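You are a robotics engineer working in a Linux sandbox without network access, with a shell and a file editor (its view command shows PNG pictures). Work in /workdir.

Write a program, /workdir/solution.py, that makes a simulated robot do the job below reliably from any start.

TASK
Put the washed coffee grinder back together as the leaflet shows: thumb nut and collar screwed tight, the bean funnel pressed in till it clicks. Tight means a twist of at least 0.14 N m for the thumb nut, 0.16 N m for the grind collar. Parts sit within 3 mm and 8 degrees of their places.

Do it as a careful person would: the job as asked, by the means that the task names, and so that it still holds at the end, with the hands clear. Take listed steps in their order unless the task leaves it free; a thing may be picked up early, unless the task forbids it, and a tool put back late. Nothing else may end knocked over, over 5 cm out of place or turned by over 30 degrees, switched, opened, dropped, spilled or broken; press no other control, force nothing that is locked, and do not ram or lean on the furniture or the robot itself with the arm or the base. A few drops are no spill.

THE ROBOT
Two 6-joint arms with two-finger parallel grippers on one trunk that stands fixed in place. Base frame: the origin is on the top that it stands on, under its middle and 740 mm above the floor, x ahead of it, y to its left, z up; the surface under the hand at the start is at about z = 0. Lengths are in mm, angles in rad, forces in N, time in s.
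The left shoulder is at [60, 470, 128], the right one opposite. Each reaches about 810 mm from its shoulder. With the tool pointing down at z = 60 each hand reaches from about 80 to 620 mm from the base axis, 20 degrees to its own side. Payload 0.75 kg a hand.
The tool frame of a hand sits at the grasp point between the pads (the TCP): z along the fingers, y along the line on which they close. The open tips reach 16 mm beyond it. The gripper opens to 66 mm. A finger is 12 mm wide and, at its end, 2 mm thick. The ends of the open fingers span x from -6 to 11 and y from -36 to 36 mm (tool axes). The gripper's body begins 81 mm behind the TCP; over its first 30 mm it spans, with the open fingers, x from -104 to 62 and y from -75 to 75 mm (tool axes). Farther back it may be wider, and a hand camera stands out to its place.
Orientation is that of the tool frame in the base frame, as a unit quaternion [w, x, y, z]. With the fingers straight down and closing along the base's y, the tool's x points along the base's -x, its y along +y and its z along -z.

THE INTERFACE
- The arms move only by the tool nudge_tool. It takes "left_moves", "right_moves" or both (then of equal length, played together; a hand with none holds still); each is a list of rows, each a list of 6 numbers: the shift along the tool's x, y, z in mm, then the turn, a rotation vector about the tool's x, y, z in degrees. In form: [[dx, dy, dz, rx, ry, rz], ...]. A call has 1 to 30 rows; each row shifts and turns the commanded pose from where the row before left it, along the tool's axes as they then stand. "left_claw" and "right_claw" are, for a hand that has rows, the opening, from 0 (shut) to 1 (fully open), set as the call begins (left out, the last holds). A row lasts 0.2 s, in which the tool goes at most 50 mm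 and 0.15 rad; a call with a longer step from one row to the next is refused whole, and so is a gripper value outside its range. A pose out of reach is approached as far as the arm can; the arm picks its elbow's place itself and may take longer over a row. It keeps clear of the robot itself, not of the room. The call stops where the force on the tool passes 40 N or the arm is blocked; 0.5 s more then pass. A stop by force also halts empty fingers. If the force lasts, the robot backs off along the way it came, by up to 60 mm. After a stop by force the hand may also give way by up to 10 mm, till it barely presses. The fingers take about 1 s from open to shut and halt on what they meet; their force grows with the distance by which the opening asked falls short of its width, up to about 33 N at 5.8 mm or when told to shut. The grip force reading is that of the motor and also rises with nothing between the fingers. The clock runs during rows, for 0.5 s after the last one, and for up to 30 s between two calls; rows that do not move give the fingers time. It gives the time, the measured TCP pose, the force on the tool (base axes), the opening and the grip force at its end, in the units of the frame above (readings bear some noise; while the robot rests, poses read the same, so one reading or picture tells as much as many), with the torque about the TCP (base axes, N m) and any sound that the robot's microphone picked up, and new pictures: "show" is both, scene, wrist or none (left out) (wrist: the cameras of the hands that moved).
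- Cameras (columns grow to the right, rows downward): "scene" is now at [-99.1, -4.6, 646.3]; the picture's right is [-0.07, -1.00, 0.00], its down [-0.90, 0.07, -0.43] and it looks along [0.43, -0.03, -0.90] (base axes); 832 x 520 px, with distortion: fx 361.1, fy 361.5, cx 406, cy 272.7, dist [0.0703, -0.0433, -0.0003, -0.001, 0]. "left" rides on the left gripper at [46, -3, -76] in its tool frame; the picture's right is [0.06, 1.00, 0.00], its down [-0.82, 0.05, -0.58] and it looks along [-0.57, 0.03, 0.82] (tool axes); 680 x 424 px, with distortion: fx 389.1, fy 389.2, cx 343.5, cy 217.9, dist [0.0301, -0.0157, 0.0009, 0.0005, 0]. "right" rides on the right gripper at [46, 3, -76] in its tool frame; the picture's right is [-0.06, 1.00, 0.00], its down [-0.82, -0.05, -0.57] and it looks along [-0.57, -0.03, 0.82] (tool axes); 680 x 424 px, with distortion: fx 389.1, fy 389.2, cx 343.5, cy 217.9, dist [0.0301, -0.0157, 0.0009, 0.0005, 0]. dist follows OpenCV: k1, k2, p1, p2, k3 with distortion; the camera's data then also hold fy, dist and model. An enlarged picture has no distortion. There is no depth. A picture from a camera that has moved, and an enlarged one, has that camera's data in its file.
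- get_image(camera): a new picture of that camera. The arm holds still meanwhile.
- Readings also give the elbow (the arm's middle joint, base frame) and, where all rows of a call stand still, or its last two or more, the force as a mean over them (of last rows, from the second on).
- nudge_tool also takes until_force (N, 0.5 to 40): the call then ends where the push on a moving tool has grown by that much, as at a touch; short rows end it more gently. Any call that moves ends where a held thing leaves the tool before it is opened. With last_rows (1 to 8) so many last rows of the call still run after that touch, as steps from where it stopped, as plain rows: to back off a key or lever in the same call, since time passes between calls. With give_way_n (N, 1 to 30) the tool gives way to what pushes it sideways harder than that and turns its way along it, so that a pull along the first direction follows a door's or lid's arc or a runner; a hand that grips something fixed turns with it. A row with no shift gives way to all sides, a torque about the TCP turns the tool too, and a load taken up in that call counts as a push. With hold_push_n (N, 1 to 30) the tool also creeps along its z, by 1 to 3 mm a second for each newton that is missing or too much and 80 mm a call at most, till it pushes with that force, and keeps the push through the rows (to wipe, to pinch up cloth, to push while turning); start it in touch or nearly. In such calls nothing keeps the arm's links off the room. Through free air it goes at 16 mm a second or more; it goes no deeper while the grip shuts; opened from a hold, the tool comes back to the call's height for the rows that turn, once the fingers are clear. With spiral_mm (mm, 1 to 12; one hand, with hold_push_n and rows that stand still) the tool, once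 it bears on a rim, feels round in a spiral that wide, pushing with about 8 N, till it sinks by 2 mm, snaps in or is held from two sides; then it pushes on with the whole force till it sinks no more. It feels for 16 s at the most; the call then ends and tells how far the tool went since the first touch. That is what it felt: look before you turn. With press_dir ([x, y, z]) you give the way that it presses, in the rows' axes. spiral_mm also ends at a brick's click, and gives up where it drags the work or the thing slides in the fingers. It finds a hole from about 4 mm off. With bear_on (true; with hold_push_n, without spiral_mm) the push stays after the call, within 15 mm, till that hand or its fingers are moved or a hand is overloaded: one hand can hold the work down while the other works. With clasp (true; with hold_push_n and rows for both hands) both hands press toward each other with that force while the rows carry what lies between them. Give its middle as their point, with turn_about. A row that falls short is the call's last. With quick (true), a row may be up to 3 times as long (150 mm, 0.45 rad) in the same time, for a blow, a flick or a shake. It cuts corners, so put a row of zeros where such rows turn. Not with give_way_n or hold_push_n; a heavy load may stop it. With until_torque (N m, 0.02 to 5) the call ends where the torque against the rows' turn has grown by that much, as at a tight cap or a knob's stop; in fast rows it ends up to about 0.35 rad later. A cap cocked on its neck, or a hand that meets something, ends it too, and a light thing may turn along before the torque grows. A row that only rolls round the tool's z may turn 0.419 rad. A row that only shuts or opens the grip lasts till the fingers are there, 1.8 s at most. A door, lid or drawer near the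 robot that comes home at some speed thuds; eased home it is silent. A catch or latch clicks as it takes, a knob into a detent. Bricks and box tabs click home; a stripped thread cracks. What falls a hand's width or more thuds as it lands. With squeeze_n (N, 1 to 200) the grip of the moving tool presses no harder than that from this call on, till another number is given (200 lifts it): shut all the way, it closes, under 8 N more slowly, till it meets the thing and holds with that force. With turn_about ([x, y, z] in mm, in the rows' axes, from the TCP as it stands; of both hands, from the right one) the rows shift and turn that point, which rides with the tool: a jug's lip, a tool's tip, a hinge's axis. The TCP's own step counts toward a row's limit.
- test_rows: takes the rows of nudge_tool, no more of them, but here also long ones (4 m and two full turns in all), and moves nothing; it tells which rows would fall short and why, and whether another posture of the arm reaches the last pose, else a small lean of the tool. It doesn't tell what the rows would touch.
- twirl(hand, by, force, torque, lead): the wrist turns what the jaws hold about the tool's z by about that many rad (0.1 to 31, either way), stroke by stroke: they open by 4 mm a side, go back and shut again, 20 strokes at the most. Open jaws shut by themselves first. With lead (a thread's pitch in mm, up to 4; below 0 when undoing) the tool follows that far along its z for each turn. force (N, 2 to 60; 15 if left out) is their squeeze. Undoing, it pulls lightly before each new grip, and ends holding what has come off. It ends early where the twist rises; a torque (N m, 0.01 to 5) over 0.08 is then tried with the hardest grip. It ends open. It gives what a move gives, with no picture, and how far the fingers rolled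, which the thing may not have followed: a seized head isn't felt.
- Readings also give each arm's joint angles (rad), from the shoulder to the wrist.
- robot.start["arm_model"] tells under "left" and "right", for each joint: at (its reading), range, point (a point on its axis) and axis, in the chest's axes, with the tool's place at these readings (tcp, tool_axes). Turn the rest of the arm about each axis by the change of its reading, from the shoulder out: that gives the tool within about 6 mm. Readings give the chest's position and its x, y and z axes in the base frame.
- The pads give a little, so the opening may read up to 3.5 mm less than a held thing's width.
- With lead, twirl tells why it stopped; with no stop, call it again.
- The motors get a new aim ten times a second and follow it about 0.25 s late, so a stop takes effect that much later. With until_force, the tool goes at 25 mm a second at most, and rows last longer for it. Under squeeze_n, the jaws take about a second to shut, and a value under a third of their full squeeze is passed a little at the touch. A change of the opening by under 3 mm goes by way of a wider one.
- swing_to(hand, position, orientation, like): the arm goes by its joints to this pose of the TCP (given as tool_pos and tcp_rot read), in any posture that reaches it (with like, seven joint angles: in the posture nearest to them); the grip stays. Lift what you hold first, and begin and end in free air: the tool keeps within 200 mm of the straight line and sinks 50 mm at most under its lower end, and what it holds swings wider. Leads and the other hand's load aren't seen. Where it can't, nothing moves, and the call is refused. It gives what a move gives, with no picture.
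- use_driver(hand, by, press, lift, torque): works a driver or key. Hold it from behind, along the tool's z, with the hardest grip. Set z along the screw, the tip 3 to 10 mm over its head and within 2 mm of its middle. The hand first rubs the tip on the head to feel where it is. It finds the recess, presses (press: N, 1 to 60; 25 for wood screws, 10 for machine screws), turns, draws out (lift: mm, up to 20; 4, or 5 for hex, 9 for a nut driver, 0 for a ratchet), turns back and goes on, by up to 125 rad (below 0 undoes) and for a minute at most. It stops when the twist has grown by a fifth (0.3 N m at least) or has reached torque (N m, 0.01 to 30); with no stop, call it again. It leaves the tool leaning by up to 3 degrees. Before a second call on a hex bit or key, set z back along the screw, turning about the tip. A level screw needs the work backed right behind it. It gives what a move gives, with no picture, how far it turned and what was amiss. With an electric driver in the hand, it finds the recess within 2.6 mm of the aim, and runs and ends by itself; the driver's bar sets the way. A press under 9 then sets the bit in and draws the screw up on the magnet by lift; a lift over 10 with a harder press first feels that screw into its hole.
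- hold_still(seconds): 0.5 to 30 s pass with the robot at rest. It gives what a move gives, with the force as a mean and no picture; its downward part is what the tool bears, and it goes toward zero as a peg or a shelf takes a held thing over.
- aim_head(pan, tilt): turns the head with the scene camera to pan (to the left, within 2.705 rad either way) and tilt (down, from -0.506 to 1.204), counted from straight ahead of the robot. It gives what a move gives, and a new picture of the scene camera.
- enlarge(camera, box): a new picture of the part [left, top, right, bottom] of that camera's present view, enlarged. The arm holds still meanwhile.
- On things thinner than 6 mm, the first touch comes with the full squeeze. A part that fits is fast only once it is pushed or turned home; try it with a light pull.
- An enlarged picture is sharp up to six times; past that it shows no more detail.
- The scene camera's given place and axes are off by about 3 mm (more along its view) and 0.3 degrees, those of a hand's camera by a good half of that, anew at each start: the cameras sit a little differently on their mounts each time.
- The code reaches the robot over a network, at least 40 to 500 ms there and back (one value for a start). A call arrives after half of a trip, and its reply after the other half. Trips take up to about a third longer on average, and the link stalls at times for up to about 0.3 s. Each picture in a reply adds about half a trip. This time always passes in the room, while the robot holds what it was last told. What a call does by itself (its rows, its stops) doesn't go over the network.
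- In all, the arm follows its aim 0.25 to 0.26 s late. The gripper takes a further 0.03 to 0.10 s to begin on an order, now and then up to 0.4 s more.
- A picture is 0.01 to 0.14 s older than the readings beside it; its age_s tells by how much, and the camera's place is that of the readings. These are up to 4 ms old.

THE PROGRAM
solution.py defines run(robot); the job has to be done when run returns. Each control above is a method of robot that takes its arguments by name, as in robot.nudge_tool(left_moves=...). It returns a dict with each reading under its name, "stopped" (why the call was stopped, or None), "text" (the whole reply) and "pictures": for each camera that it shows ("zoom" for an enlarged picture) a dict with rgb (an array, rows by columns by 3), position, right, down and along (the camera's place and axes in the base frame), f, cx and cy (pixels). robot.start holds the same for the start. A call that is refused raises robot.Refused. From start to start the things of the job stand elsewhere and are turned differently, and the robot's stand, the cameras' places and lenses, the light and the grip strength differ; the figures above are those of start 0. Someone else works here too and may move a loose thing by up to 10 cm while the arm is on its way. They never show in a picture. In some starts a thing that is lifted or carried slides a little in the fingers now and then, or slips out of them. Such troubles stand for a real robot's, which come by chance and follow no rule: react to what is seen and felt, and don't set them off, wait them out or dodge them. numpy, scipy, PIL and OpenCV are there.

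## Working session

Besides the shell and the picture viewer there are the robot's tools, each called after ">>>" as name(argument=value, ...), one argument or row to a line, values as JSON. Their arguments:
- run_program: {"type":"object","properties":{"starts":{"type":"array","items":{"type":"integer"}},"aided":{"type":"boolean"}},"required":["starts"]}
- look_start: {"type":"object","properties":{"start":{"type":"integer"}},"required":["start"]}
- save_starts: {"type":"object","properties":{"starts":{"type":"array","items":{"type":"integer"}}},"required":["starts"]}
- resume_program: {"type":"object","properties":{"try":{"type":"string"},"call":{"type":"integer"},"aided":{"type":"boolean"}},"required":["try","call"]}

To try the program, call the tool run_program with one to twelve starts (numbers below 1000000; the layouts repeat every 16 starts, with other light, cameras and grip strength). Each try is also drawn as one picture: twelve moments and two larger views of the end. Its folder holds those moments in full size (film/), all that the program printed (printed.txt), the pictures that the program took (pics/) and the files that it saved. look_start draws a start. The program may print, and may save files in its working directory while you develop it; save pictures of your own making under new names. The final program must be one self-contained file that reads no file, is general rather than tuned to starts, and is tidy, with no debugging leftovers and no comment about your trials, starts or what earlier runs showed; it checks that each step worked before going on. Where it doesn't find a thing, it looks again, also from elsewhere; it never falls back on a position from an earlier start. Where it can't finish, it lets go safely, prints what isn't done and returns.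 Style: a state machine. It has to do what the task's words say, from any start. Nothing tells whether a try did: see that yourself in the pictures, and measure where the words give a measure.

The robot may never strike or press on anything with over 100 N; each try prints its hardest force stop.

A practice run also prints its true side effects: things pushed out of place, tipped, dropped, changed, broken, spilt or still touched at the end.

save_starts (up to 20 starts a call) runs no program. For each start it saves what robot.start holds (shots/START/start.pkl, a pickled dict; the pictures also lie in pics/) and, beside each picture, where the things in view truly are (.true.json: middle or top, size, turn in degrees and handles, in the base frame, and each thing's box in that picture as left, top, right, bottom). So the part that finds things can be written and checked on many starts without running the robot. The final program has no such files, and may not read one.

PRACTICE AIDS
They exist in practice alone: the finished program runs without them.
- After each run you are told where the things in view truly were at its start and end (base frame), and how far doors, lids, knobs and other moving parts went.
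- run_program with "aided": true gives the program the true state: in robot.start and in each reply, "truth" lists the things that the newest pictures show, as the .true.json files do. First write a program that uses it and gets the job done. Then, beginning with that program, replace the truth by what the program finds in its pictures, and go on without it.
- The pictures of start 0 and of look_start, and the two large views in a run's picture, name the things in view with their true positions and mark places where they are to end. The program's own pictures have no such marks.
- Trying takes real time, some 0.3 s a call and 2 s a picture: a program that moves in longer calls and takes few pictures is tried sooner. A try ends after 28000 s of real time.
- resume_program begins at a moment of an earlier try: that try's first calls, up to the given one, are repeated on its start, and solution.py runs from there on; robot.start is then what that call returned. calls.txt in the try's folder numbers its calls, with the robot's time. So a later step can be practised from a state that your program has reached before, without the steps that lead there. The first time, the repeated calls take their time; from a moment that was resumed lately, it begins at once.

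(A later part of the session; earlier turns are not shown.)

```bash
cd /workdir && cat src/g_rig.py src/h_plan.py
```

```text
# ---------------------------------------------------------------- moving and looking

STILL = [0.0] * 6
HAND_BOXES = [((-32, 32), (-75, 75), (-104, -80)), ((-106, -58), (-23, 23), (-140, -90)),
              ((-62, 25), (-28, 28), (-215, -100)), ((34, 62), (-12, 12), (-102, -72))]
LEVEL = np.array([1, 1, 0.0]), np.array([0, 0, 1.0])


class Trouble(Exception):
    """A step did not go as planned."""


def rod(a, b, radius):
    """A square bar from a to b."""
    side = unit(np.cross(b - a, (0.01, 0.02, 1)))
    up = unit(np.cross(side, b - a))
    corners = np.array([side + up, side - up, -side - up, up - side]) * radius
    return Block(a + corners, b + corners, drawn=False)


class Rig:
    """The robot, and the belief about where its hands and the things truly are."""

    def __init__(self, robot):
        self.robot, self.reply = robot, robot.start
        self.arms = [Arm(side, robot.start) for side in ("left", "right")]
        self.belief = Belief()
        self.carrier = {}
        self.heard = ""
        self.lenses = {arm: View(robot.start["pictures"][arm.side]) for arm in self.arms}
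        self.overview = View(robot.start["pictures"]["scene"])
        self.belief.put("scene", np.eye(4), spread([2.5, 2.5, 4], 0.35))
        for arm in self.arms:
            place = arm.jacobian(np.array([1, 0.2, 1.2, 0, 1.6, 0]))[:3] / 7
            self.belief.put(arm.side, np.zeros(6), inv(np.diag(OFFSET_SPREAD ** -2) + place.T @ place))
            mount = inv(arm.forward(arm.joints)) @ self.lenses[arm].pose
            self.belief.put((arm.side, "camera"), mount, spread(2.0, 0.22))

    def call(self, control, **arguments):
        reply = getattr(self.robot, control)(**arguments)
        if "left_tool_pos" in reply:
            self.reply = reply
            self.heard += str(reply.get("heard") or "")
            for arm in self.arms:
                before = arm.joints
                arm.read(reply)
                self.belief.loosen(arm.side, np.diag(OFFSET_DRIFT ** 2) * norm(arm.joints - before))
        return reply

    # Poses in the room, as believed.

    def tool(self, arm, q=None):
        return arm.forward((arm.joints if q is None else q) + self.belief[arm.side])

    def joints_for(self, arm, tool):
        return arm.inverse(tool) - self.belief[arm.side]

    def where(self, thing):
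        carrier = self.carrier[thing]
        if carrier is None:
            return self.belief[thing]
        return (self.tool(carrier) if isinstance(carrier, Arm) else self.where(carrier)) @ self.belief[thing]

    def note(self, thing, at, cov, carrier=None):
        self.carrier[thing] = carrier
        self.belief.put(thing, at, cov)

    def forget(self, thing):
        self.carrier.pop(thing, None)

    def hand_over(self, thing, carrier, cov):
        """From now on a thing moves with an arm, with another thing, or (None) not at all."""
        def measure():
            if carrier is None:
                return self.where(thing)
            return inv(self.tool(carrier) if isinstance(carrier, Arm) else self.where(carrier)) @ self.where(thing)

        self.belief.derive(thing, measure, cov)
        self.carrier[thing] = carrier

    def in_hand(self, thing):
        return isinstance(self.carrier.get(thing), Arm)

    def held(self, arm):
        return next((thing for thing, carrier in self.carrier.items() if carrier is arm), None)

    # Moving.

    def drive(self, arm, path, pace=45, free=True, **options):
        """Plays a path of joint angles; False if the robot stopped or fell short of it."""
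        start = arm.joints
        rows = arm.rows(arm.lead(path), pace) + [STILL] * (2 if "show" in options else 1)
        while rows:
            now, rows = rows[:30], rows[30:]
            given = {k: v for k, v in options.items() if k != "show" or not rows}
            reply = self.call("nudge_tool", **{arm.side + "_moves": now}, **given)
            if reply["stopped"] or any("out of reach" in key for key in reply):
                arm.aim, arm.slid = arm.joints, arm.joints + arm.sag
                return False
        if free:
            trust = np.clip(0.35 + 2 * np.abs(arm.joints - start).max(), 0, 0.8)
            arm.sag = arm.sag + trust * (arm.slid - arm.joints - arm.sag)
        return True

    def straight(self, arm, goal, start=None):
        """Joint angles along the straight line of the tool to a pose."""
        start = self.tool(arm) if start is None else start
        step = to_twist(inv(start) @ goal)
        count = int(max(norm(step[:3]) / 12, norm(step[3:]) / 0.1)) + 1
        shares = np.r_[min(0.5, 1.5 / (norm(step[:3]) + 1e-6)), np.arange(1, count + 1) / count]
        return [self.joints_for(arm, start @ from_twist(step * share)) for share in shares]

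    def slide(self, arm, goal, pace=12, **options):
        return self.drive(arm, self.straight(arm, goal), pace, **options)

    def settle(self, arm, goal, point=(0, 0, 0), level=0.5, height=1.2, tries=5, pace=12):
        """Moves until a point of the tool is where the pose `goal` has it."""
        for attempt in range(tries + 1):
            miss = apply(self.tool(arm), point) - apply(goal, point)
            turn = norm(to_twist(inv(goal) @ self.tool(arm))[3:])
            if norm(miss[:2]) < level and abs(miss[2]) < height and turn < 0.8 * DEG:
                break
            if attempt < tries and not self.slide(arm, goal, pace):
                raise Trouble("the arm was stopped")
        return norm(miss[:2])

    def roll(self, arm, angle, pace=0.4, **options):
        """Turns only the last joint, to an angle; False if the robot stopped before it."""
        by, kept = arm.sign * (angle - arm.aim[5]), arm.aim[:5]
        count = int(abs(by) / pace) + 1
        rows = [[0, 0, 0, 0, 0, by / count / DEG]] * count + [STILL] * 2
        stopped = self.call("nudge_tool", **{arm.side + "_moves": rows}, **options)["stopped"]
        if stopped:
            arm.aim = arm.joints
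            self.call("nudge_tool", **{arm.side + "_moves": arm.rows([np.r_[kept, arm.joints[5]]], 12)})
        else:
            arm.aim = np.r_[kept, angle]
        arm.slid = np.r_[arm.slid[:5], arm.joints[5] + arm.sag[5]]
        return not stopped

    def twist(self, arm):
        """The twist with which the hand turns something clockwise."""
        return -arm.forward(arm.joints)[:3, 2] @ self.reply[arm.side + "_moment"]

    def set_gap(self, arm, gap, squeeze=200):
        self.call("nudge_tool", squeeze_n=squeeze, **{
            arm.side + "_moves": [STILL], arm.side + "_claw": float(np.clip(gap / FULL_GAP, 0, 1))})

    # Looking.

    def hand_view(self, arm):
        picture = self.call("nudge_tool", show="wrist", **{arm.side + "_moves": [STILL]})["pictures"][arm.side]
        view, q = View(picture), arm.joints
        view.camera = lambda: self.tool(arm, q) @ self.belief[arm.side, "camera"]
        view.cover = lambda: Group((finger_cover(arm.gap), self.tool(arm, q)))
        self.belief.loosen(arm.side, np.eye(6) * 3e-4 ** 2)
        return view

    def scene_view(self, picture):
        view = View(picture)
        given = view.pose
        view.camera = lambda: given @ self.belief["scene"]
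        view.cover = lambda: Group(*[self.arm_cover(arm) for arm in self.arms], POLE)
        return view

    def aim_head(self, pan, tilt):
        self.overview = self.scene_view(self.call("aim_head", pan=pan, tilt=tilt)["pictures"]["scene"])
        return self.overview

    def enlarge(self, middle, width):
        size = np.array([self.overview.width, self.overview.height])
        half = size * width / size[0] / 2
        middle = np.clip(middle, half, size - half)
        window = np.round(np.r_[middle - half, middle + half]).astype(int).tolist()
        return self.call("enlarge", camera="scene", box=window)["pictures"]["zoom"]

    def close_view(self, point):
        """An enlarged picture of the scene around a point."""
        return self.scene_view(self.enlarge(self.overview.project(point), self.overview.width / 4))

    def wide_view(self, points, zoom=2.5):
        """One sharp picture of the scene around many points, put together from enlarged ones."""
        over = self.overview
        pixels = over.project(points).clip(0, (over.width, over.height))
        low, span = pixels.min(0), np.ptp(pixels, axis=0)
        width = 1.06 * max(span[0] / 3, span[1] / 2 * over.width / over.height)
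        tiles = [self.enlarge(low + span * (u, v), width) for u in (1 / 6, 1 / 2, 5 / 6) for v in (1 / 4, 3 / 4)]
        focal, (cx, cy) = zoom * over.focal[0], zoom * (over.centre - low)
        canvas = np.empty((*(zoom * span[::-1]).astype(int), 3), np.uint8)
        canvas[:] = np.median(tiles[3]["rgb"], (0, 1))
        for tile in tiles:
            scale = focal / tile["f"]
            warp = np.array([[scale, 0, cx - scale * tile["cx"]], [0, scale, cy - scale * tile["cy"]]])
            cv2.warpAffine(np.ascontiguousarray(tile["rgb"]), warp, canvas.shape[1::-1], canvas,
                           borderMode=cv2.BORDER_TRANSPARENT)
        return self.scene_view({**tiles[0], "rgb": canvas, "f": focal, "cx": cx, "cy": cy})

    def arm_cover(self, arm):
        elbow, tool = arm.links(arm.joints + self.belief[arm.side])
        hand = Group(finger_cover(arm.gap), *[box(*b, drawn=False) for b in HAND_BOXES])
        return Group((hand, tool), rod(arm.shoulder, elbow, 45),
                     rod(elbow, apply(tool, (0, 0, -HAND_LENGTH)), 40),
                     (Group(post(105, 0, 25), post(70, 0, 130)), shift(*arm.shoulder[:2], 0)))

    def prepare(self, view, without=()):
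        """Puts a view where it is believed to be, with all that may hide things in it."""
        view.pose = view.camera()
        view.blockers = [view.cover()] + [Group((thing.shape, self.where(thing)))
                                          for thing in self.carrier if thing not in without]

    def fit(self, view, shape, place, slack=0.0, turns=(0,)):
        """Fits a shape near the pose that `place` gives."""
        def measure():
            return inv(view.camera()) @ place()

        cov = self.belief.scatter(measure) + spread(0.15, 0.1) + slack
        fit = search(view, shape, place(), cov, turns=turns)
        fit.learn = lambda: self.belief.learn(measure, inv(view.pose) @ fit.pose, cov, fit.cov)
        return fit

    def match(self, view, shape, place, least):
        """Fits a shape, and learns from it if it is there."""
        fit = self.fit(view, shape, place)
        if fit.holds(least):
            fit.learn()
        return fit.holds(least)

    def locate(self, view, thing, least=0.4):
        self.prepare(view, [thing])
        return self.match(view, thing.shape, lambda: self.where(thing), least)

    def follow(self, view, thing, play, least=0.4):
        """Like locate, for a thing that may have moved by as much as the covariance `play`."""
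        self.prepare(view, [thing])
        near, far = (self.fit(view, thing.shape, lambda: self.where(thing), slack) for slack in (0.0, play))
        if far.holds(least) and far.support > near.support + 0.05:
            self.belief.loosen(thing, play)
            near = far
        if near.holds(least):
            near.learn()
        return near.holds(least)

    def is_gone(self, view, thing):
        """Whether a view should show a thing well, and does not."""
        self.prepare(view, [thing])
        fit = self.fit(view, thing.shape, lambda: self.where(thing))
        return fit.count >= 40 and not fit.holds(0.35)

    def read_turn(self, view, part):
        """Learns how a round part with a key is turned; False if the view does not tell."""
        self.prepare(view, [part])
        turn, margin = likeliest_turn(view, part.shape, self.where(part), part.period)
        if margin > 3 and abs(turn) > 4 * DEG:
            self.belief.derive(part, lambda: self.belief[part] @ rot_z(turn), spread(0.3, [0, 0, 3]))
            self.locate(view, part, 0.25)
        return margin > 3

    def check_camera(self, arm, view):
        """Learns from the empty fingers how the camera sits on the hand."""
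        view.pose, view.blockers = view.camera(), []
        return self.match(view, make_fingers(arm.gap), lambda: self.tool(arm), 0.45)


# ---------------------------------------------------------------- choosing grips and ways

FINGERTIP = np.array([(-1.3, 0, 15.5), (8.6, 0, 15.5)])
FINGER = np.array([[(-1.3, 0, 15.5), (8.6, 0, 15.5), (8.6, 2, 15.5), (-1.3, 2, 15.5)],
                   [(-15.3, 3.6, -25), (16.5, 4.3, -25), (16.7, 19.2, -25), (-15.3, 19.2, -25)],
                   [(-30, 5, -62), (30, 5, -62), (30, 29, -62), (-30, 29, -62)]])
PAD = (3.6, 0, 11)
POLE = Group(post(55, 0, 35), rod(np.zeros(3), np.array([-130.0, 0, 600]), 28))
ARM_BASE = Group(post(105, 0, 25), post(75, 0, 150))


def grid_points(xs, ys, zs, pitch):
    axes = [np.linspace(a, b, int((b - a) / pitch) + 2) if b > a else [a] for a, b in (xs, ys, zs)]
    return np.stack(np.meshgrid(*axes), -1).reshape(-1, 3)


@functools.lru_cache(256)
def hand_points(gap, above=15.5):
    """Points all over a hand with its fingers `gap` apart, from `above` on its z upward."""
    finger = np.vstack([np.linspace(a, b, 5).reshape(-1, 3) for a, b in zip(FINGER, FINGER[1:])])
    finger = finger[finger[:, 2] <= above] + (0, gap / 2, 0)
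    rail, *rest = [grid_points(*b, pitch) for b, pitch in zip(HAND_BOXES, (22, 26, 45, 30))]
    rail[:, 0] *= np.interp(np.abs(rail[:, 1]), (20, 75), (1, 0.65))
    return np.vstack([rail, *rest, finger, finger * (1, -1, 1)])


def part_points(part):
    rim = part.radius * np.c_[np.cos(TURNS[::2]), np.sin(TURNS[::2]), np.zeros(12)]
    return np.vstack([rim, rim + (0, 0, part.height), rim / 2])


def raised(at, by):
    return shift(0, 0, by) @ at


def about(point, turn):
    """A rotation, given as a vector, about a point."""
    return shift(*point) @ from_twist(np.r_[0, 0, 0, turn]) @ shift(*np.negative(point))


def cheapest(options):
    return sorted((option for option in options if option[0] < np.inf), key=lambda option: option[0])


class Grip:
    """The tool's pose in a part's frame.

    It leans about the line on which the fingers close.  Where room is short it also stands
    askew to the part, which then squares itself up between the closing fingers.
    """

    def __init__(self, part, hold, turn, lean, skew):
        self.hold, self.lean, self.skew = hold, lean, np.array([skew[0], 0, skew[1]])
        self.opening = min(FULL_GAP, hold.width + 2 * part.spare + 50 * norm(skew))
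        self.rise = part.height - hold.tips + 10
        tool = downward(turn, lean)
        x, y, _ = apply(rot_z(turn), (*hold.spot, 0)) - apply(tool, PAD)
        self.square = shift(x, y, hold.tips - apply(tool, FINGERTIP)[:, 2].min()) @ tool
        self.pose = self.square @ about(PAD, self.skew)
        self.cost = 2.5 * lean ** 2 + 0.5 * (lean < 0) + 4 * norm(skew)


def all_grips(part):
    return [Grip(part, hold, turn, lean, skew) for hold in part.holds for turn in hold.turns
            for lean in hold.leans for skew in hold.skews]


class Room:
    """What an arm has to keep clear of."""

    def __init__(self, rig, arm, without=()):
        self.rig, self.arm = rig, arm
        self.solids = [(thing.hull, inv(rig.where(thing)), thing.radius) for thing in rig.carrier
                       if thing not in without and not rig.in_hand(thing)]
        self.solids += [(POLE, np.eye(4), 170)] + [(ARM_BASE, shift(*-a.shoulder[:2], 0), 110)
                                                   for a in rig.arms]
        self.wall = max([620] + [rig.where(t)[0, 3] + min(t.radius, 100) + 20 for t in rig.carrier])

    def distances(self, points, most=60.0):
        found = np.minimum(most, self.wall - points[:, 0])
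        for hull, back, radius in self.solids:
            local = apply(back, points)
            near = np.hypot(local[:, 0], local[:, 1]) < radius + most
            if near.any():
                found[near] = np.minimum(found[near], hull.distance(local[near]))
        return found

    def clearance(self, postures, points, floor=0.0):
        """The least room, over some joint angles, for the forearm and points that ride on the tool."""
        cloud = []
        for q in postures:
            elbow, tool = self.arm.links(q + self.rig.belief[self.arm.side])
            forearm = np.linspace(apply(tool, (0, 0, -HAND_LENGTH)), elbow, 8)[:6] - (0, 0, 35)
            cloud += [apply(tool, points), forearm]
        cloud = np.vstack(cloud)
        return min(self.distances(cloud).min(), cloud[:, 2].min() - floor)

    def strain(self, q):
        """How awkward a posture is for the arm; infinite out of its range."""
        wrist = apply(self.arm.forward(q), (0, 0, -HAND_LENGTH)) - self.arm.shoulder
        if not in_range(q) or norm(wrist[:2]) < 140:
            return np.inf
        edge = np.minimum(q - JOINT_LOW, JOINT_HIGH - q).clip(None, 0.3) / 0.3
        return 0.5 * q[3] ** 2 + 0.04 * q[5] ** 2 + ((1 - edge) ** 2).sum()

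    def cost(self, tools, points, wanted=25):
        """How awkward and tight the worst of some tool poses is."""
        postures = [self.rig.joints_for(self.arm, tool) for tool in tools]
        if not all(map(in_range, postures)):
            return np.inf
        room = self.clearance(postures, points, floor=-wanted)
        tight = 3 * max(0, 1 - room / wanted) ** 2 + 0.5 * max(0, 10 - room) if room > 3 else np.inf
        return max(map(self.strain, postures)) + tight

    def way_to(self, goal, points):
        """Joint angles to pass on the way to `goal`, well clear of everything; None if none."""
        start = self.arm.joints

        def clear(a, b):
            count = int(np.abs(b - a) @ [500, 500, 400, 250, 250, 100] / 22) + 2
            return self.clearance(np.linspace(a, b, count), points)

        ends = [min(30, clear(q, q) - 2) for q in (start, goal)]
        if clear(start, goal) >= min(ends):
            return [goal]
        rng, best = np.random.default_rng(0), (-np.inf, None)
        for attempt in range(120):
            bold = 0.15 + attempt / 150
            vias = [start + share * (goal - start) + bold * rng.normal([0, -0.7, 0.1, 0, 0.2, 0],
                                                                       [0.3, 0.5, 0.7, 0, 0.5, 0])
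                    for share in sorted(rng.uniform([0, 0.5], [0.5, 1]))]
            if max(map(self.strain, vias)) == np.inf:
                continue
            room = np.inf
            for a, b, need in zip([start, *vias], [*vias, goal], (ends[0], 30, ends[1])):
                room = min(room, clear(a, b) - need)
                if room < best[0]:
                    break
            if room > best[0]:
                best = room, [*vias, goal]
            if room >= 0:
                break
        return best[1] if best[0] > -min(12, min(ends) / 2) else None

    def viewpoints(self, spots, distance, near=None):
        """Tool poses from which the hand's camera sees some spots, cheapest first: (cost, pose)."""
        arm, middle, options = self.arm, spots.mean(0), []
        lens, points = self.rig.lenses[arm], hand_points(FULL_GAP)
        lens.blockers = [Group(*[(hull, inv(back)) for hull, back, _ in self.solids])]
        for swing in np.arange(-4, 5) * 0.3:
            for lean in np.array([-24, -12, 0, 12, 24]) * DEG:
                for away in distance * np.array([1, 1.3, 1.7]):
                    tool = downward(arm.heading(middle) + swing, lean)
                    camera = tool @ self.rig.belief[arm.side, "camera"]
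                    move = shift(*(middle - apply(camera, (0, -0.15 * away, away))))
                    cost = self.cost([move @ tool], points, wanted=45) + away / distance + lean ** 2
                    if cost < np.inf:
                        lens.pose = move @ camera
                        cost += 5 * (1 - lens.sees(spots).mean())
                        if near is not None:
                            cost += 0.5 * norm(to_twist(inv(near) @ tool)[3:])
                        options.append((cost, move @ tool))
        return cheapest(options)


def take_cost(room, grip, at):
    return room.cost([at @ grip.pose, raised(at @ grip.pose, grip.rise)], hand_points(grip.opening))


def seat_options(room, part, grip_pose, width):
    """Ways to hold a part over its seat, cheapest first: (cost, the part's turn)."""
    body, points = room.rig.where(BODY), hand_points(min(FULL_GAP, width + 8), above=-20)
    turns = np.arange(0, 2 * PI - 0.01, part.period) if part.period else TURNS
    return cheapest((room.cost([body @ part.seat_at(z, turn) @ grip_pose
                                for z in (part.release, part.approach)], points, wanted=15), turn)
                    for turn in turns)


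def rest_options(room, grip, spot):
    """Ways to hold a part on a spot of the table, cheapest first: (cost, the part's pose)."""
    facing = room.arm.heading(spot[:3, 3]) - np.arctan2(-grip.square[0, 1], grip.square[1, 1])
    poses = [spot @ rot_z(facing + turn) for turn in np.arange(-3, 4) * PI / 6]
    return cheapest((room.cost([at @ grip.square, raised(at @ grip.square, grip.rise)],
                               hand_points(grip.opening)), at) for at in poses)


class Planner:
    """Chooses how one part gets to its seat: at once, or by way of a handier spot."""

    def __init__(self, rig, part):
        self.rig, self.part, self.grips = rig, part, all_grips(part)
        self.rooms = {arm: Room(rig, arm, [part]) for arm in rig.arms}
        self.seatings = {}

    def takes(self, at):
        """Ways to take the part where it stands at a pose, cheapest first: (cost, arm, grip)."""
        return cheapest((take_cost(room, grip, at) + grip.cost, arm, grip)
                        for arm, room in self.rooms.items() for grip in self.grips)

    def seat_cost(self, arm, grip):
        period = self.part.period
        key = arm, grip.hold, grip.lean, period and round(yaw_of(grip.square @ rot_x(PI)) % period, 2)
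        if key not in self.seatings:
            options = grip.hold.seats and seat_options(self.rooms[arm], self.part, grip.square, grip.hold.width)
            self.seatings[key] = options[0][0] if options else np.inf
        return self.seatings[key]

    def direct(self, at):
        return cheapest((cost + self.seat_cost(arm, grip), arm, grip, None) for cost, arm, grip in self.takes(at))

    def free_spots(self):
        room, points = self.rooms[self.rig.arms[0]], part_points(self.part)
        spots = [shift(x, y, 0) for x in range(110, 480, 40) for y in range(-280, 281, 40)]
        return [spot for spot in spots if room.distances(apply(spot, points)).min() > 32]

    def relays(self, at):
        takes = {}
        for take in self.takes(at):
            takes.setdefault((take[1], take[2].hold, take[2].lean), take)
        lasts = cheapest((self.seat_cost(arm, grip) + grip.cost, arm, grip)
                         for arm in self.rig.arms for grip in self.grips)
        legs, keyed = [], self.part.period == 2 * PI
        for _, placer, last in lasts[:1]:
            for spot in self.free_spots():
                for second, _ in rest_options(self.rooms[placer], last, spot)[:1]:
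                    firsts = ([(cost + more, arm, grip, rest)
                               for more, rest in rest_options(self.rooms[arm], grip, spot)[:7 if keyed else 1]]
                              for cost, arm, grip in takes.values())
                    legs += [(leg[0] + second, leg) for leg in next(filter(None, firsts), [])]
        return cheapest((then[0] + first / 2, arm, grip, rest)
                        for _, (first, arm, grip, rest) in cheapest(legs)[:30 if keyed else 6]
                        for then in self.direct(rest)[:1])

    def options(self, relay_cost):
        """All the ways, cheapest first: (cost, arm, grip, resting pose or None)."""
        at = self.rig.where(self.part)
        options = self.direct(at)
        if not options or options[0][0] > relay_cost:
            options += [(cost + relay_cost, *rest) for cost, *rest in self.relays(at)]
        return cheapest(options)
```

```bash
cd /workdir && cat src/i_find.py work/dev.py
```

```text
# ---------------------------------------------------------------- finding things

TABLE = grid_points((-20, 680), (-600, 600), (0, 60), 100)
GROUND = grid_points((0, 660), (-580, 580), (10, 10), 9.9)
CELL = 50.0


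def standing(sideways, turn=0.0):
    """Covariance of the pose of something that stands flat."""
    return spread([sideways, sideways, 0.1], np.array([0.05, 0.05, turn + 0.01]))


def upright(at):
    return shift(at[0, 3], at[1, 3], 0) @ rot_z(yaw_of(at))


def likeliest(view, shape, guesses, cov, count, apart):
    """Fits of a standing shape from the best few starts near some guesses, best first."""
    starts = []
    for _, at in sorted((found for guess in guesses for found in proposals(view, shape, guess, cov)),
                        key=lambda found: -found[0]):
        if all(norm(to_twist(inv(at) @ other) * [1, 1, 1, 50, 50, 50]) > apart for other in starts):
            starts.append(at)
        if len(starts) == count:
            break
    fits = [refine(view, shape, refine(view, shape, at, cov).pose, cov) for at in starts]
    return sorted(fits, key=lambda fit: -fit.merit())


def outline(view, thing, at):
    """The convex outline of a thing in a picture."""
    edges = thing.shape.edges(apply(inv(at), view.pose[:3, 3]), 6.0)
    return cv2.convexHull(view.project(apply(at, edges[:, :3])).clip(-500, 3000).astype(np.int32))


def tint(view, part, at):
    """Shade, redness and yellowness of a part against the table around it."""
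    hull = outline(view, part, at)
    left, top, width, height = cv2.boundingRect(hull)
    corner = np.maximum((left - width // 2, top - height // 2), 0)
    patch = view.rgb[corner[1]:max(0, top + 3 * height // 2), corner[0]:max(0, left + 3 * width // 2)] + 4.0
    mask = np.zeros(patch.shape[:2], np.uint8)
    if mask.size:
        cv2.fillConvexPoly(mask, (hull - corner).astype(np.int32), 1)
    if mask.all() or not mask.any():
        return np.full(3, 9.0)
    ratio = np.log(patch[mask == 1] / np.percentile(patch[mask == 0], 75, axis=0))
    return np.r_[np.percentile(ratio.mean(1), 35), np.percentile(-np.diff(ratio), 70, axis=0)]


def likeness(view, part, fit):
    """How well a fit's edges and colour suit a part."""
    off = np.abs(tint(view, part, fit.pose) - part.tint) - (0.4, 0.15, 0.3)
    return fit.merit() - 0.5 * norm(off.clip(0))


def find_body(rig, view):
    """Looks for the grinder around the largest green patch."""
    rig.prepare(view, list(rig.carrier))
    colour = cv2.blur(view.rgb, (5, 5)) + 6.0
    colour = np.log(colour / np.median(colour, (0, 1)))
    green = (colour[..., 1] - colour[..., 0] > 0.35) & (colour[..., 1] - colour[..., 2] > -0.1)
    count, _, stats, middles = cv2.connectedComponentsWithStats(green.astype(np.uint8))
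    if count < 2:
        return False
    column = view.on_level(middles[1:][[stats[1:, cv2.CC_STAT_AREA].argmax()]], 110)[0]
    guesses = [shift(*column[:2], 0) @ rot_z(turn) @ shift(-30, 0, 0) for turn in TURNS]
    for fit in likeliest(view, BODY.shape, guesses, standing(15, 4), 5, 10)[:1]:
        if fit.holds(0.35):
            rig.note(BODY, upright(fit.pose), standing(8, 3))
            return rig.locate(view, BODY, 0.35)
    return False


def find_leaflet(rig, view):
    """Looks for the leaflet, which stands behind the parts and faces the robot."""
    rig.prepare(view, [LEAFLET])
    view.blockers = view.blockers[1:]
    guesses = [shift(*spot) @ rot_z(turn) for spot in grid_points((420, 740), (-480, 480), (0, 0), 80)
               for turn in np.arange(-2, 3) * 12 * DEG]
    for fit in likeliest(view, LEAFLET.shape, guesses, standing(16, 3), 8, 15)[:1]:
        if fit.holds(0.45):
            rig.note(LEAFLET, upright(fit.pose), standing(6, 2))
    return LEAFLET in rig.carrier


def find_on_seat(rig, view, part):
    """Looks whether a part has fallen into its place, or onto the guide above it."""
    rig.note(part, part.seat_at((part.seat[2, 3] + part.entry) / 2), spread([2, 2, 8], [4, 4, 0]), BODY)
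    if not (rig.locate(view, part, 0.5) and rig.where(part)[2, 3] > part.seat[2, 3] - 4):
        rig.forget(part)


def free_ground(rig):
    """Points just above the table where no known thing stands."""
    return GROUND[Room(rig, rig.arms[0]).distances(GROUND) > 8]


def unexplained(rig, view):
    """Free ground at which a view shows more than the bare table."""
    edges = view.slopes(3).max(0)
    for thing in rig.carrier:
        rig.prepare(view, [thing])
        for pixel in view.project(apply(rig.where(thing), visible_edges(view, thing.shape, rig.where(thing))[:, :3])):
            cv2.circle(edges, pixel.astype(int).tolist(), 14 if thing is LEAFLET else 9, 0, -1)
    rig.prepare(view)
    ground = free_ground(rig)
    ground = ground[view.sees(ground)]
    columns, rows = view.project(ground).astype(int).T
    return ground[cv2.blur(edges, (25, 25))[rows, columns] > 0.3]


def is_vacant(rig, view, part, at):
    """Whether a part could stand somewhere and be seen there, given the known things."""
    rig.prepare(view)
    points = apply(at, part_points(part) * (0.7, 0.7, 1))
    middle = tuple(view.project(points.mean(0)))
    behind = any(cv2.pointPolygonTest(outline(view, thing, rig.where(thing)), middle, False) > 0
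                 for thing in rig.carrier if thing in PARTS and view.inside(view.project(rig.where(thing)[:3, 3])))
    return not behind and view.sees(points).mean() > 0.4 and Room(rig, rig.arms[0]).distances(points).min() > 0


def candidates(rig, view, parts):
    """Poses at which parts might stand on the unexplained ground: (merit, part, pose)."""
    cells, counts = np.unique(np.round(unexplained(rig, view)[:, :2] / CELL), axis=0, return_counts=True)
    view.blockers = []
    for part in parts:
        turns, cov = (TURNS, standing(11, 6)) if part is CHUTE else ([0], standing(11))
        guesses = [shift(*cell * CELL, 0) @ rot_z(turn) for cell in cells[counts > 1] for turn in turns]
        for fit in likeliest(view, part.shape, guesses, cov, 6, 12):
            yield likeness(view, part, fit), part, upright(fit.pose)


def find_parts(rig, view, parts):
    """Looks for parts standing anywhere in a view, and notes those that it shows clearly."""
    for batch in ([part for part in parts if part is not CHUTE], [part for part in parts if part is CHUTE]):
        if batch:
            for merit, part, at in sorted(candidates(rig, view, batch), key=lambda found: -found[0]):
                if merit > 0.45 and part not in rig.carrier and is_vacant(rig, view, part, at):
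                    rig.note(part, at, standing(8, 4 if part.period else 0))
                    if not rig.locate(view, part):
                        rig.forget(part)


def places_to_search(rig, view):
    """Ground where a missing part may be, as (x, y, z, weight): unexplained in a view, or hidden."""
    odd = unexplained(rig, view)
    rig.prepare(view, [LEAFLET])
    ground = free_ground(rig)
    hidden = ground[~view.sees(ground)]
    places = np.vstack([np.c_[odd, np.full(len(odd), 3.0)], np.c_[hidden, np.ones(len(hidden))]])
    places[:, 3] *= np.exp(-norm(places[:, :3] - rig.where(BODY)[:3, 3], axis=1) / 200)
    return places




# ================= DEV HARNESS =================
import pickle, traceback, time
np.set_printoptions(precision=1,suppress=True,linewidth=200)
def tw(T):
    v=to_twist(T);return np.r_[v[:3],v[3:]/DEG]
def truth_pose(t):
    return shift(t['centre'][0],t['centre'][1],t['foot_top_z'][0])@rot_z((t['yaw']+90*(t['name'] in('leaflet','grinder body')))*DEG)
class Spy:
    def __init__(s,robot):
        s.robot=robot;s.start=robot.start;s.Refused=robot.Refused;s.log=[];s.truth={};s.n=0;s.t=0;s.seen=[];s.keep('start',{},s.start)
    def keep(s,name,k,r):
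        if r.get('pictures'): s.seen=[t['name'] for t in r.get('truth',[])]
        for t in r.get('truth',[]): s.truth[t['name']]=t
        s.t=r.get('time',s.t)
        e={a:b for a,b in r.items() if a not in('pictures','text')}
        e['pictures']={c:{a:(b if a!='rgb' else int(np.asarray(b).sum())) for a,b in p.items()} for c,p in r.get('pictures',{}).items()}
        s.log.append((name,k,e))
        odd={a:b for a,b in r.items() if not a.startswith(('left_','right_','chest','head')) and 'allow a turn' not in a and 'it has an f' not in a and a!='taken' and a not in('pictures','text','time','truth','arm_model') and (a!='stopped' or b)}
        if odd and s.n and name=='nudge_tool': say('   !!',{a:b for a,b in odd.items() if not a.startswith('stopped in')})
    def __getattr__(s,name):
        def f(**k):
            s.n+=1
            try: r=getattr(s.robot,name)(**k)
            except s.Refused as e: s.log.append((name,k,str(e)));say('REFUSED',e);raise
            s.keep(name,k,r);return r
        return f
SPY=JOB=None
TRACE=open('trace.txt','w')
def say(*a): print('#%d %.0fs'%(SPY.n,SPY.t),*a,file=TRACE,flush=True)
_fit=Rig.fit
def fit_(s,view,shape,place,slack=0.,**k):
    guess=place();cov=s.belief.scatter(lambda:inv(view.camera())@place())+spread(.15,.1)+slack
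    fit=_fit(s,view,shape,place,slack,**k)
    name=next((t.name for t in s.carrier if t.shape is shape),'fingers')
    d=tw(inv(guess)@fit.pose)
    if not(name=='fingers' and fit.support>.6): say('   fit',name,'wide' if np.any(slack) else '','%.2f n%d s%.0f'%(fit.support,fit.count,fit.surprise),d)
    SPY.log.append(('fit',dict(n=SPY.n,name=name,sum=int(view.rgb.sum()),cam=view.pose,guess=guess,cov=cov,wide=bool(np.any(slack)),pose=fit.pose,support=fit.support,
        things={t.name:s.where(t) for t in s.carrier},held=[t.name for t,c in s.carrier.items() if isinstance(c,Arm)],tools={a.side:(s.tool(a),a.gap) for a in s.arms},truth=dict(SPY.truth),seen=SPY.seen),None))
    return fit
Rig.fit=fit_
def traced(cls,name,after):
    f=getattr(cls,name)
    @functools.wraps(f)
    def g(s,*a,**k):
        r=f(s,*a,**k);after(s,r,*a,**k);return r
    setattr(cls,name,g)
def wrench(s,arm): return 'F',s.reply[arm.side+'_ft_force'],'M',s.reply[arm.side+'_moment'],'gap',arm.gap
traced(Rig,'set_gap',lambda s,r,arm,gap,*a,**k:say('   gap',round(gap,1),'->',arm.gap,s.reply[arm.side+'_gripper_force']))
traced(Rig,'roll',lambda s,r,arm,*a,**k:say('   roll %.2f'%arm.joints[5],r,'tilt %.1f'%(180-tilt_of(s.tool(arm))/DEG),'screwed %.1f'%JOB.screwed,*wrench(s,arm)))
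traced(Rig,'read_turn',lambda s,r,*a,**k:r or say('   turn unclear'))
def tell(j,part):
    t=SPY.truth.get(part.name);b=SPY.truth.get('grinder body')
    if t and b and part.name in SPY.seen: say('   TRUTH',part.name,np.array(t['centre'][:2])-b['centre'][:2]-part.seat[:2,3],t['foot_top_z'],'yaw',t['yaw'],'tilt',t['tilt'],'| body',b['centre'],b['yaw'],b['tilt'])
traced(Job,'plan',lambda j,r:say('=====',j.part.name,j.arm.side,'at',j.rig.where(j.part)[:2,3],'lean',round(j.grip.lean/DEG),'skew',j.grip.skew/DEG,'rest',None if j.rest is None else j.rest[:2,3]))
traced(Job,'sight',lambda j,r:(say('   sighted',j.on_grinder()[:3,3]-j.part.seat[:3,3]*(1,1,0),'doubt %.2f'%j.doubt()),tell(j,j.part)))
traced(Job,'align',lambda j,r:say('   aligned',j.on_grinder()[:3,3]-j.part.seat[:3,3]*(1,1,0)))
traced(Job,'survey',lambda j,r:say('   missing',[p.name for p in j.missing()],LEAFLET in j.rig.carrier))
def state(name):
    f=getattr(Job,name)
    @functools.wraps(f)
    def g(j):
        say('--',name);part=j.todo[0] if j.todo else None
        try: r=f(j)
        except Trouble as e:
            say('TROUBLE',name,e)
            if part: tell(j,part)
            raise
        if name in('check','reach_thread') and part in j.rig.carrier:
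            at=inv(j.rig.where(BODY))@j.rig.where(part)
            say('   seated',part.name,at[:3,3]-part.seat[:3,3],'tilt %.1f'%(tilt_of(at)/DEG));tell(j,part)
        return r
    setattr(Job,name,g)
for n in 'survey calibrate seek choose approach hover take set_down carry align insert click_in blocked let_go reach_thread regrip screw wind_back tighten inspect check reseat press recover put_back review finish'.split():
    if hasattr(Job,n): state(n)
def run(robot):
    global SPY,JOB
    SPY=Spy(robot);JOB=Job(SPY)
    try:
        if 'SETUP' in globals(): SETUP(JOB)
        JOB.run()
    except Exception: print(traceback.format_exc()[-1500:]);say(traceback.format_exc())
    print('time',SPY.t,'calls',SPY.n)
    if type(robot).__name__!='Replay': pickle.dump(SPY.log,open('log.pkl','wb'))

_drive=Rig.drive
def drive(s,arm,path,pace=45,free=True,**o):
    q0,sag=arm.joints,arm.sag
    r=_drive(s,arm,path,pace,free,**o)
    SPY.log.append(('drive',dict(side=arm.side,q0=q0,goal=path[-1],aim=arm.aim,sag=sag,q=arm.joints,free=free,ok=r,held=getattr(s.held(arm),'name',None)),None))
    if not free and s.held(arm): say('   push',len(path),JOB.on_grinder()[:3,3]-JOB.part.seat[:3,3]*(1,1,0),*wrench(s,arm))
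    return r
Rig.drive=drive
```

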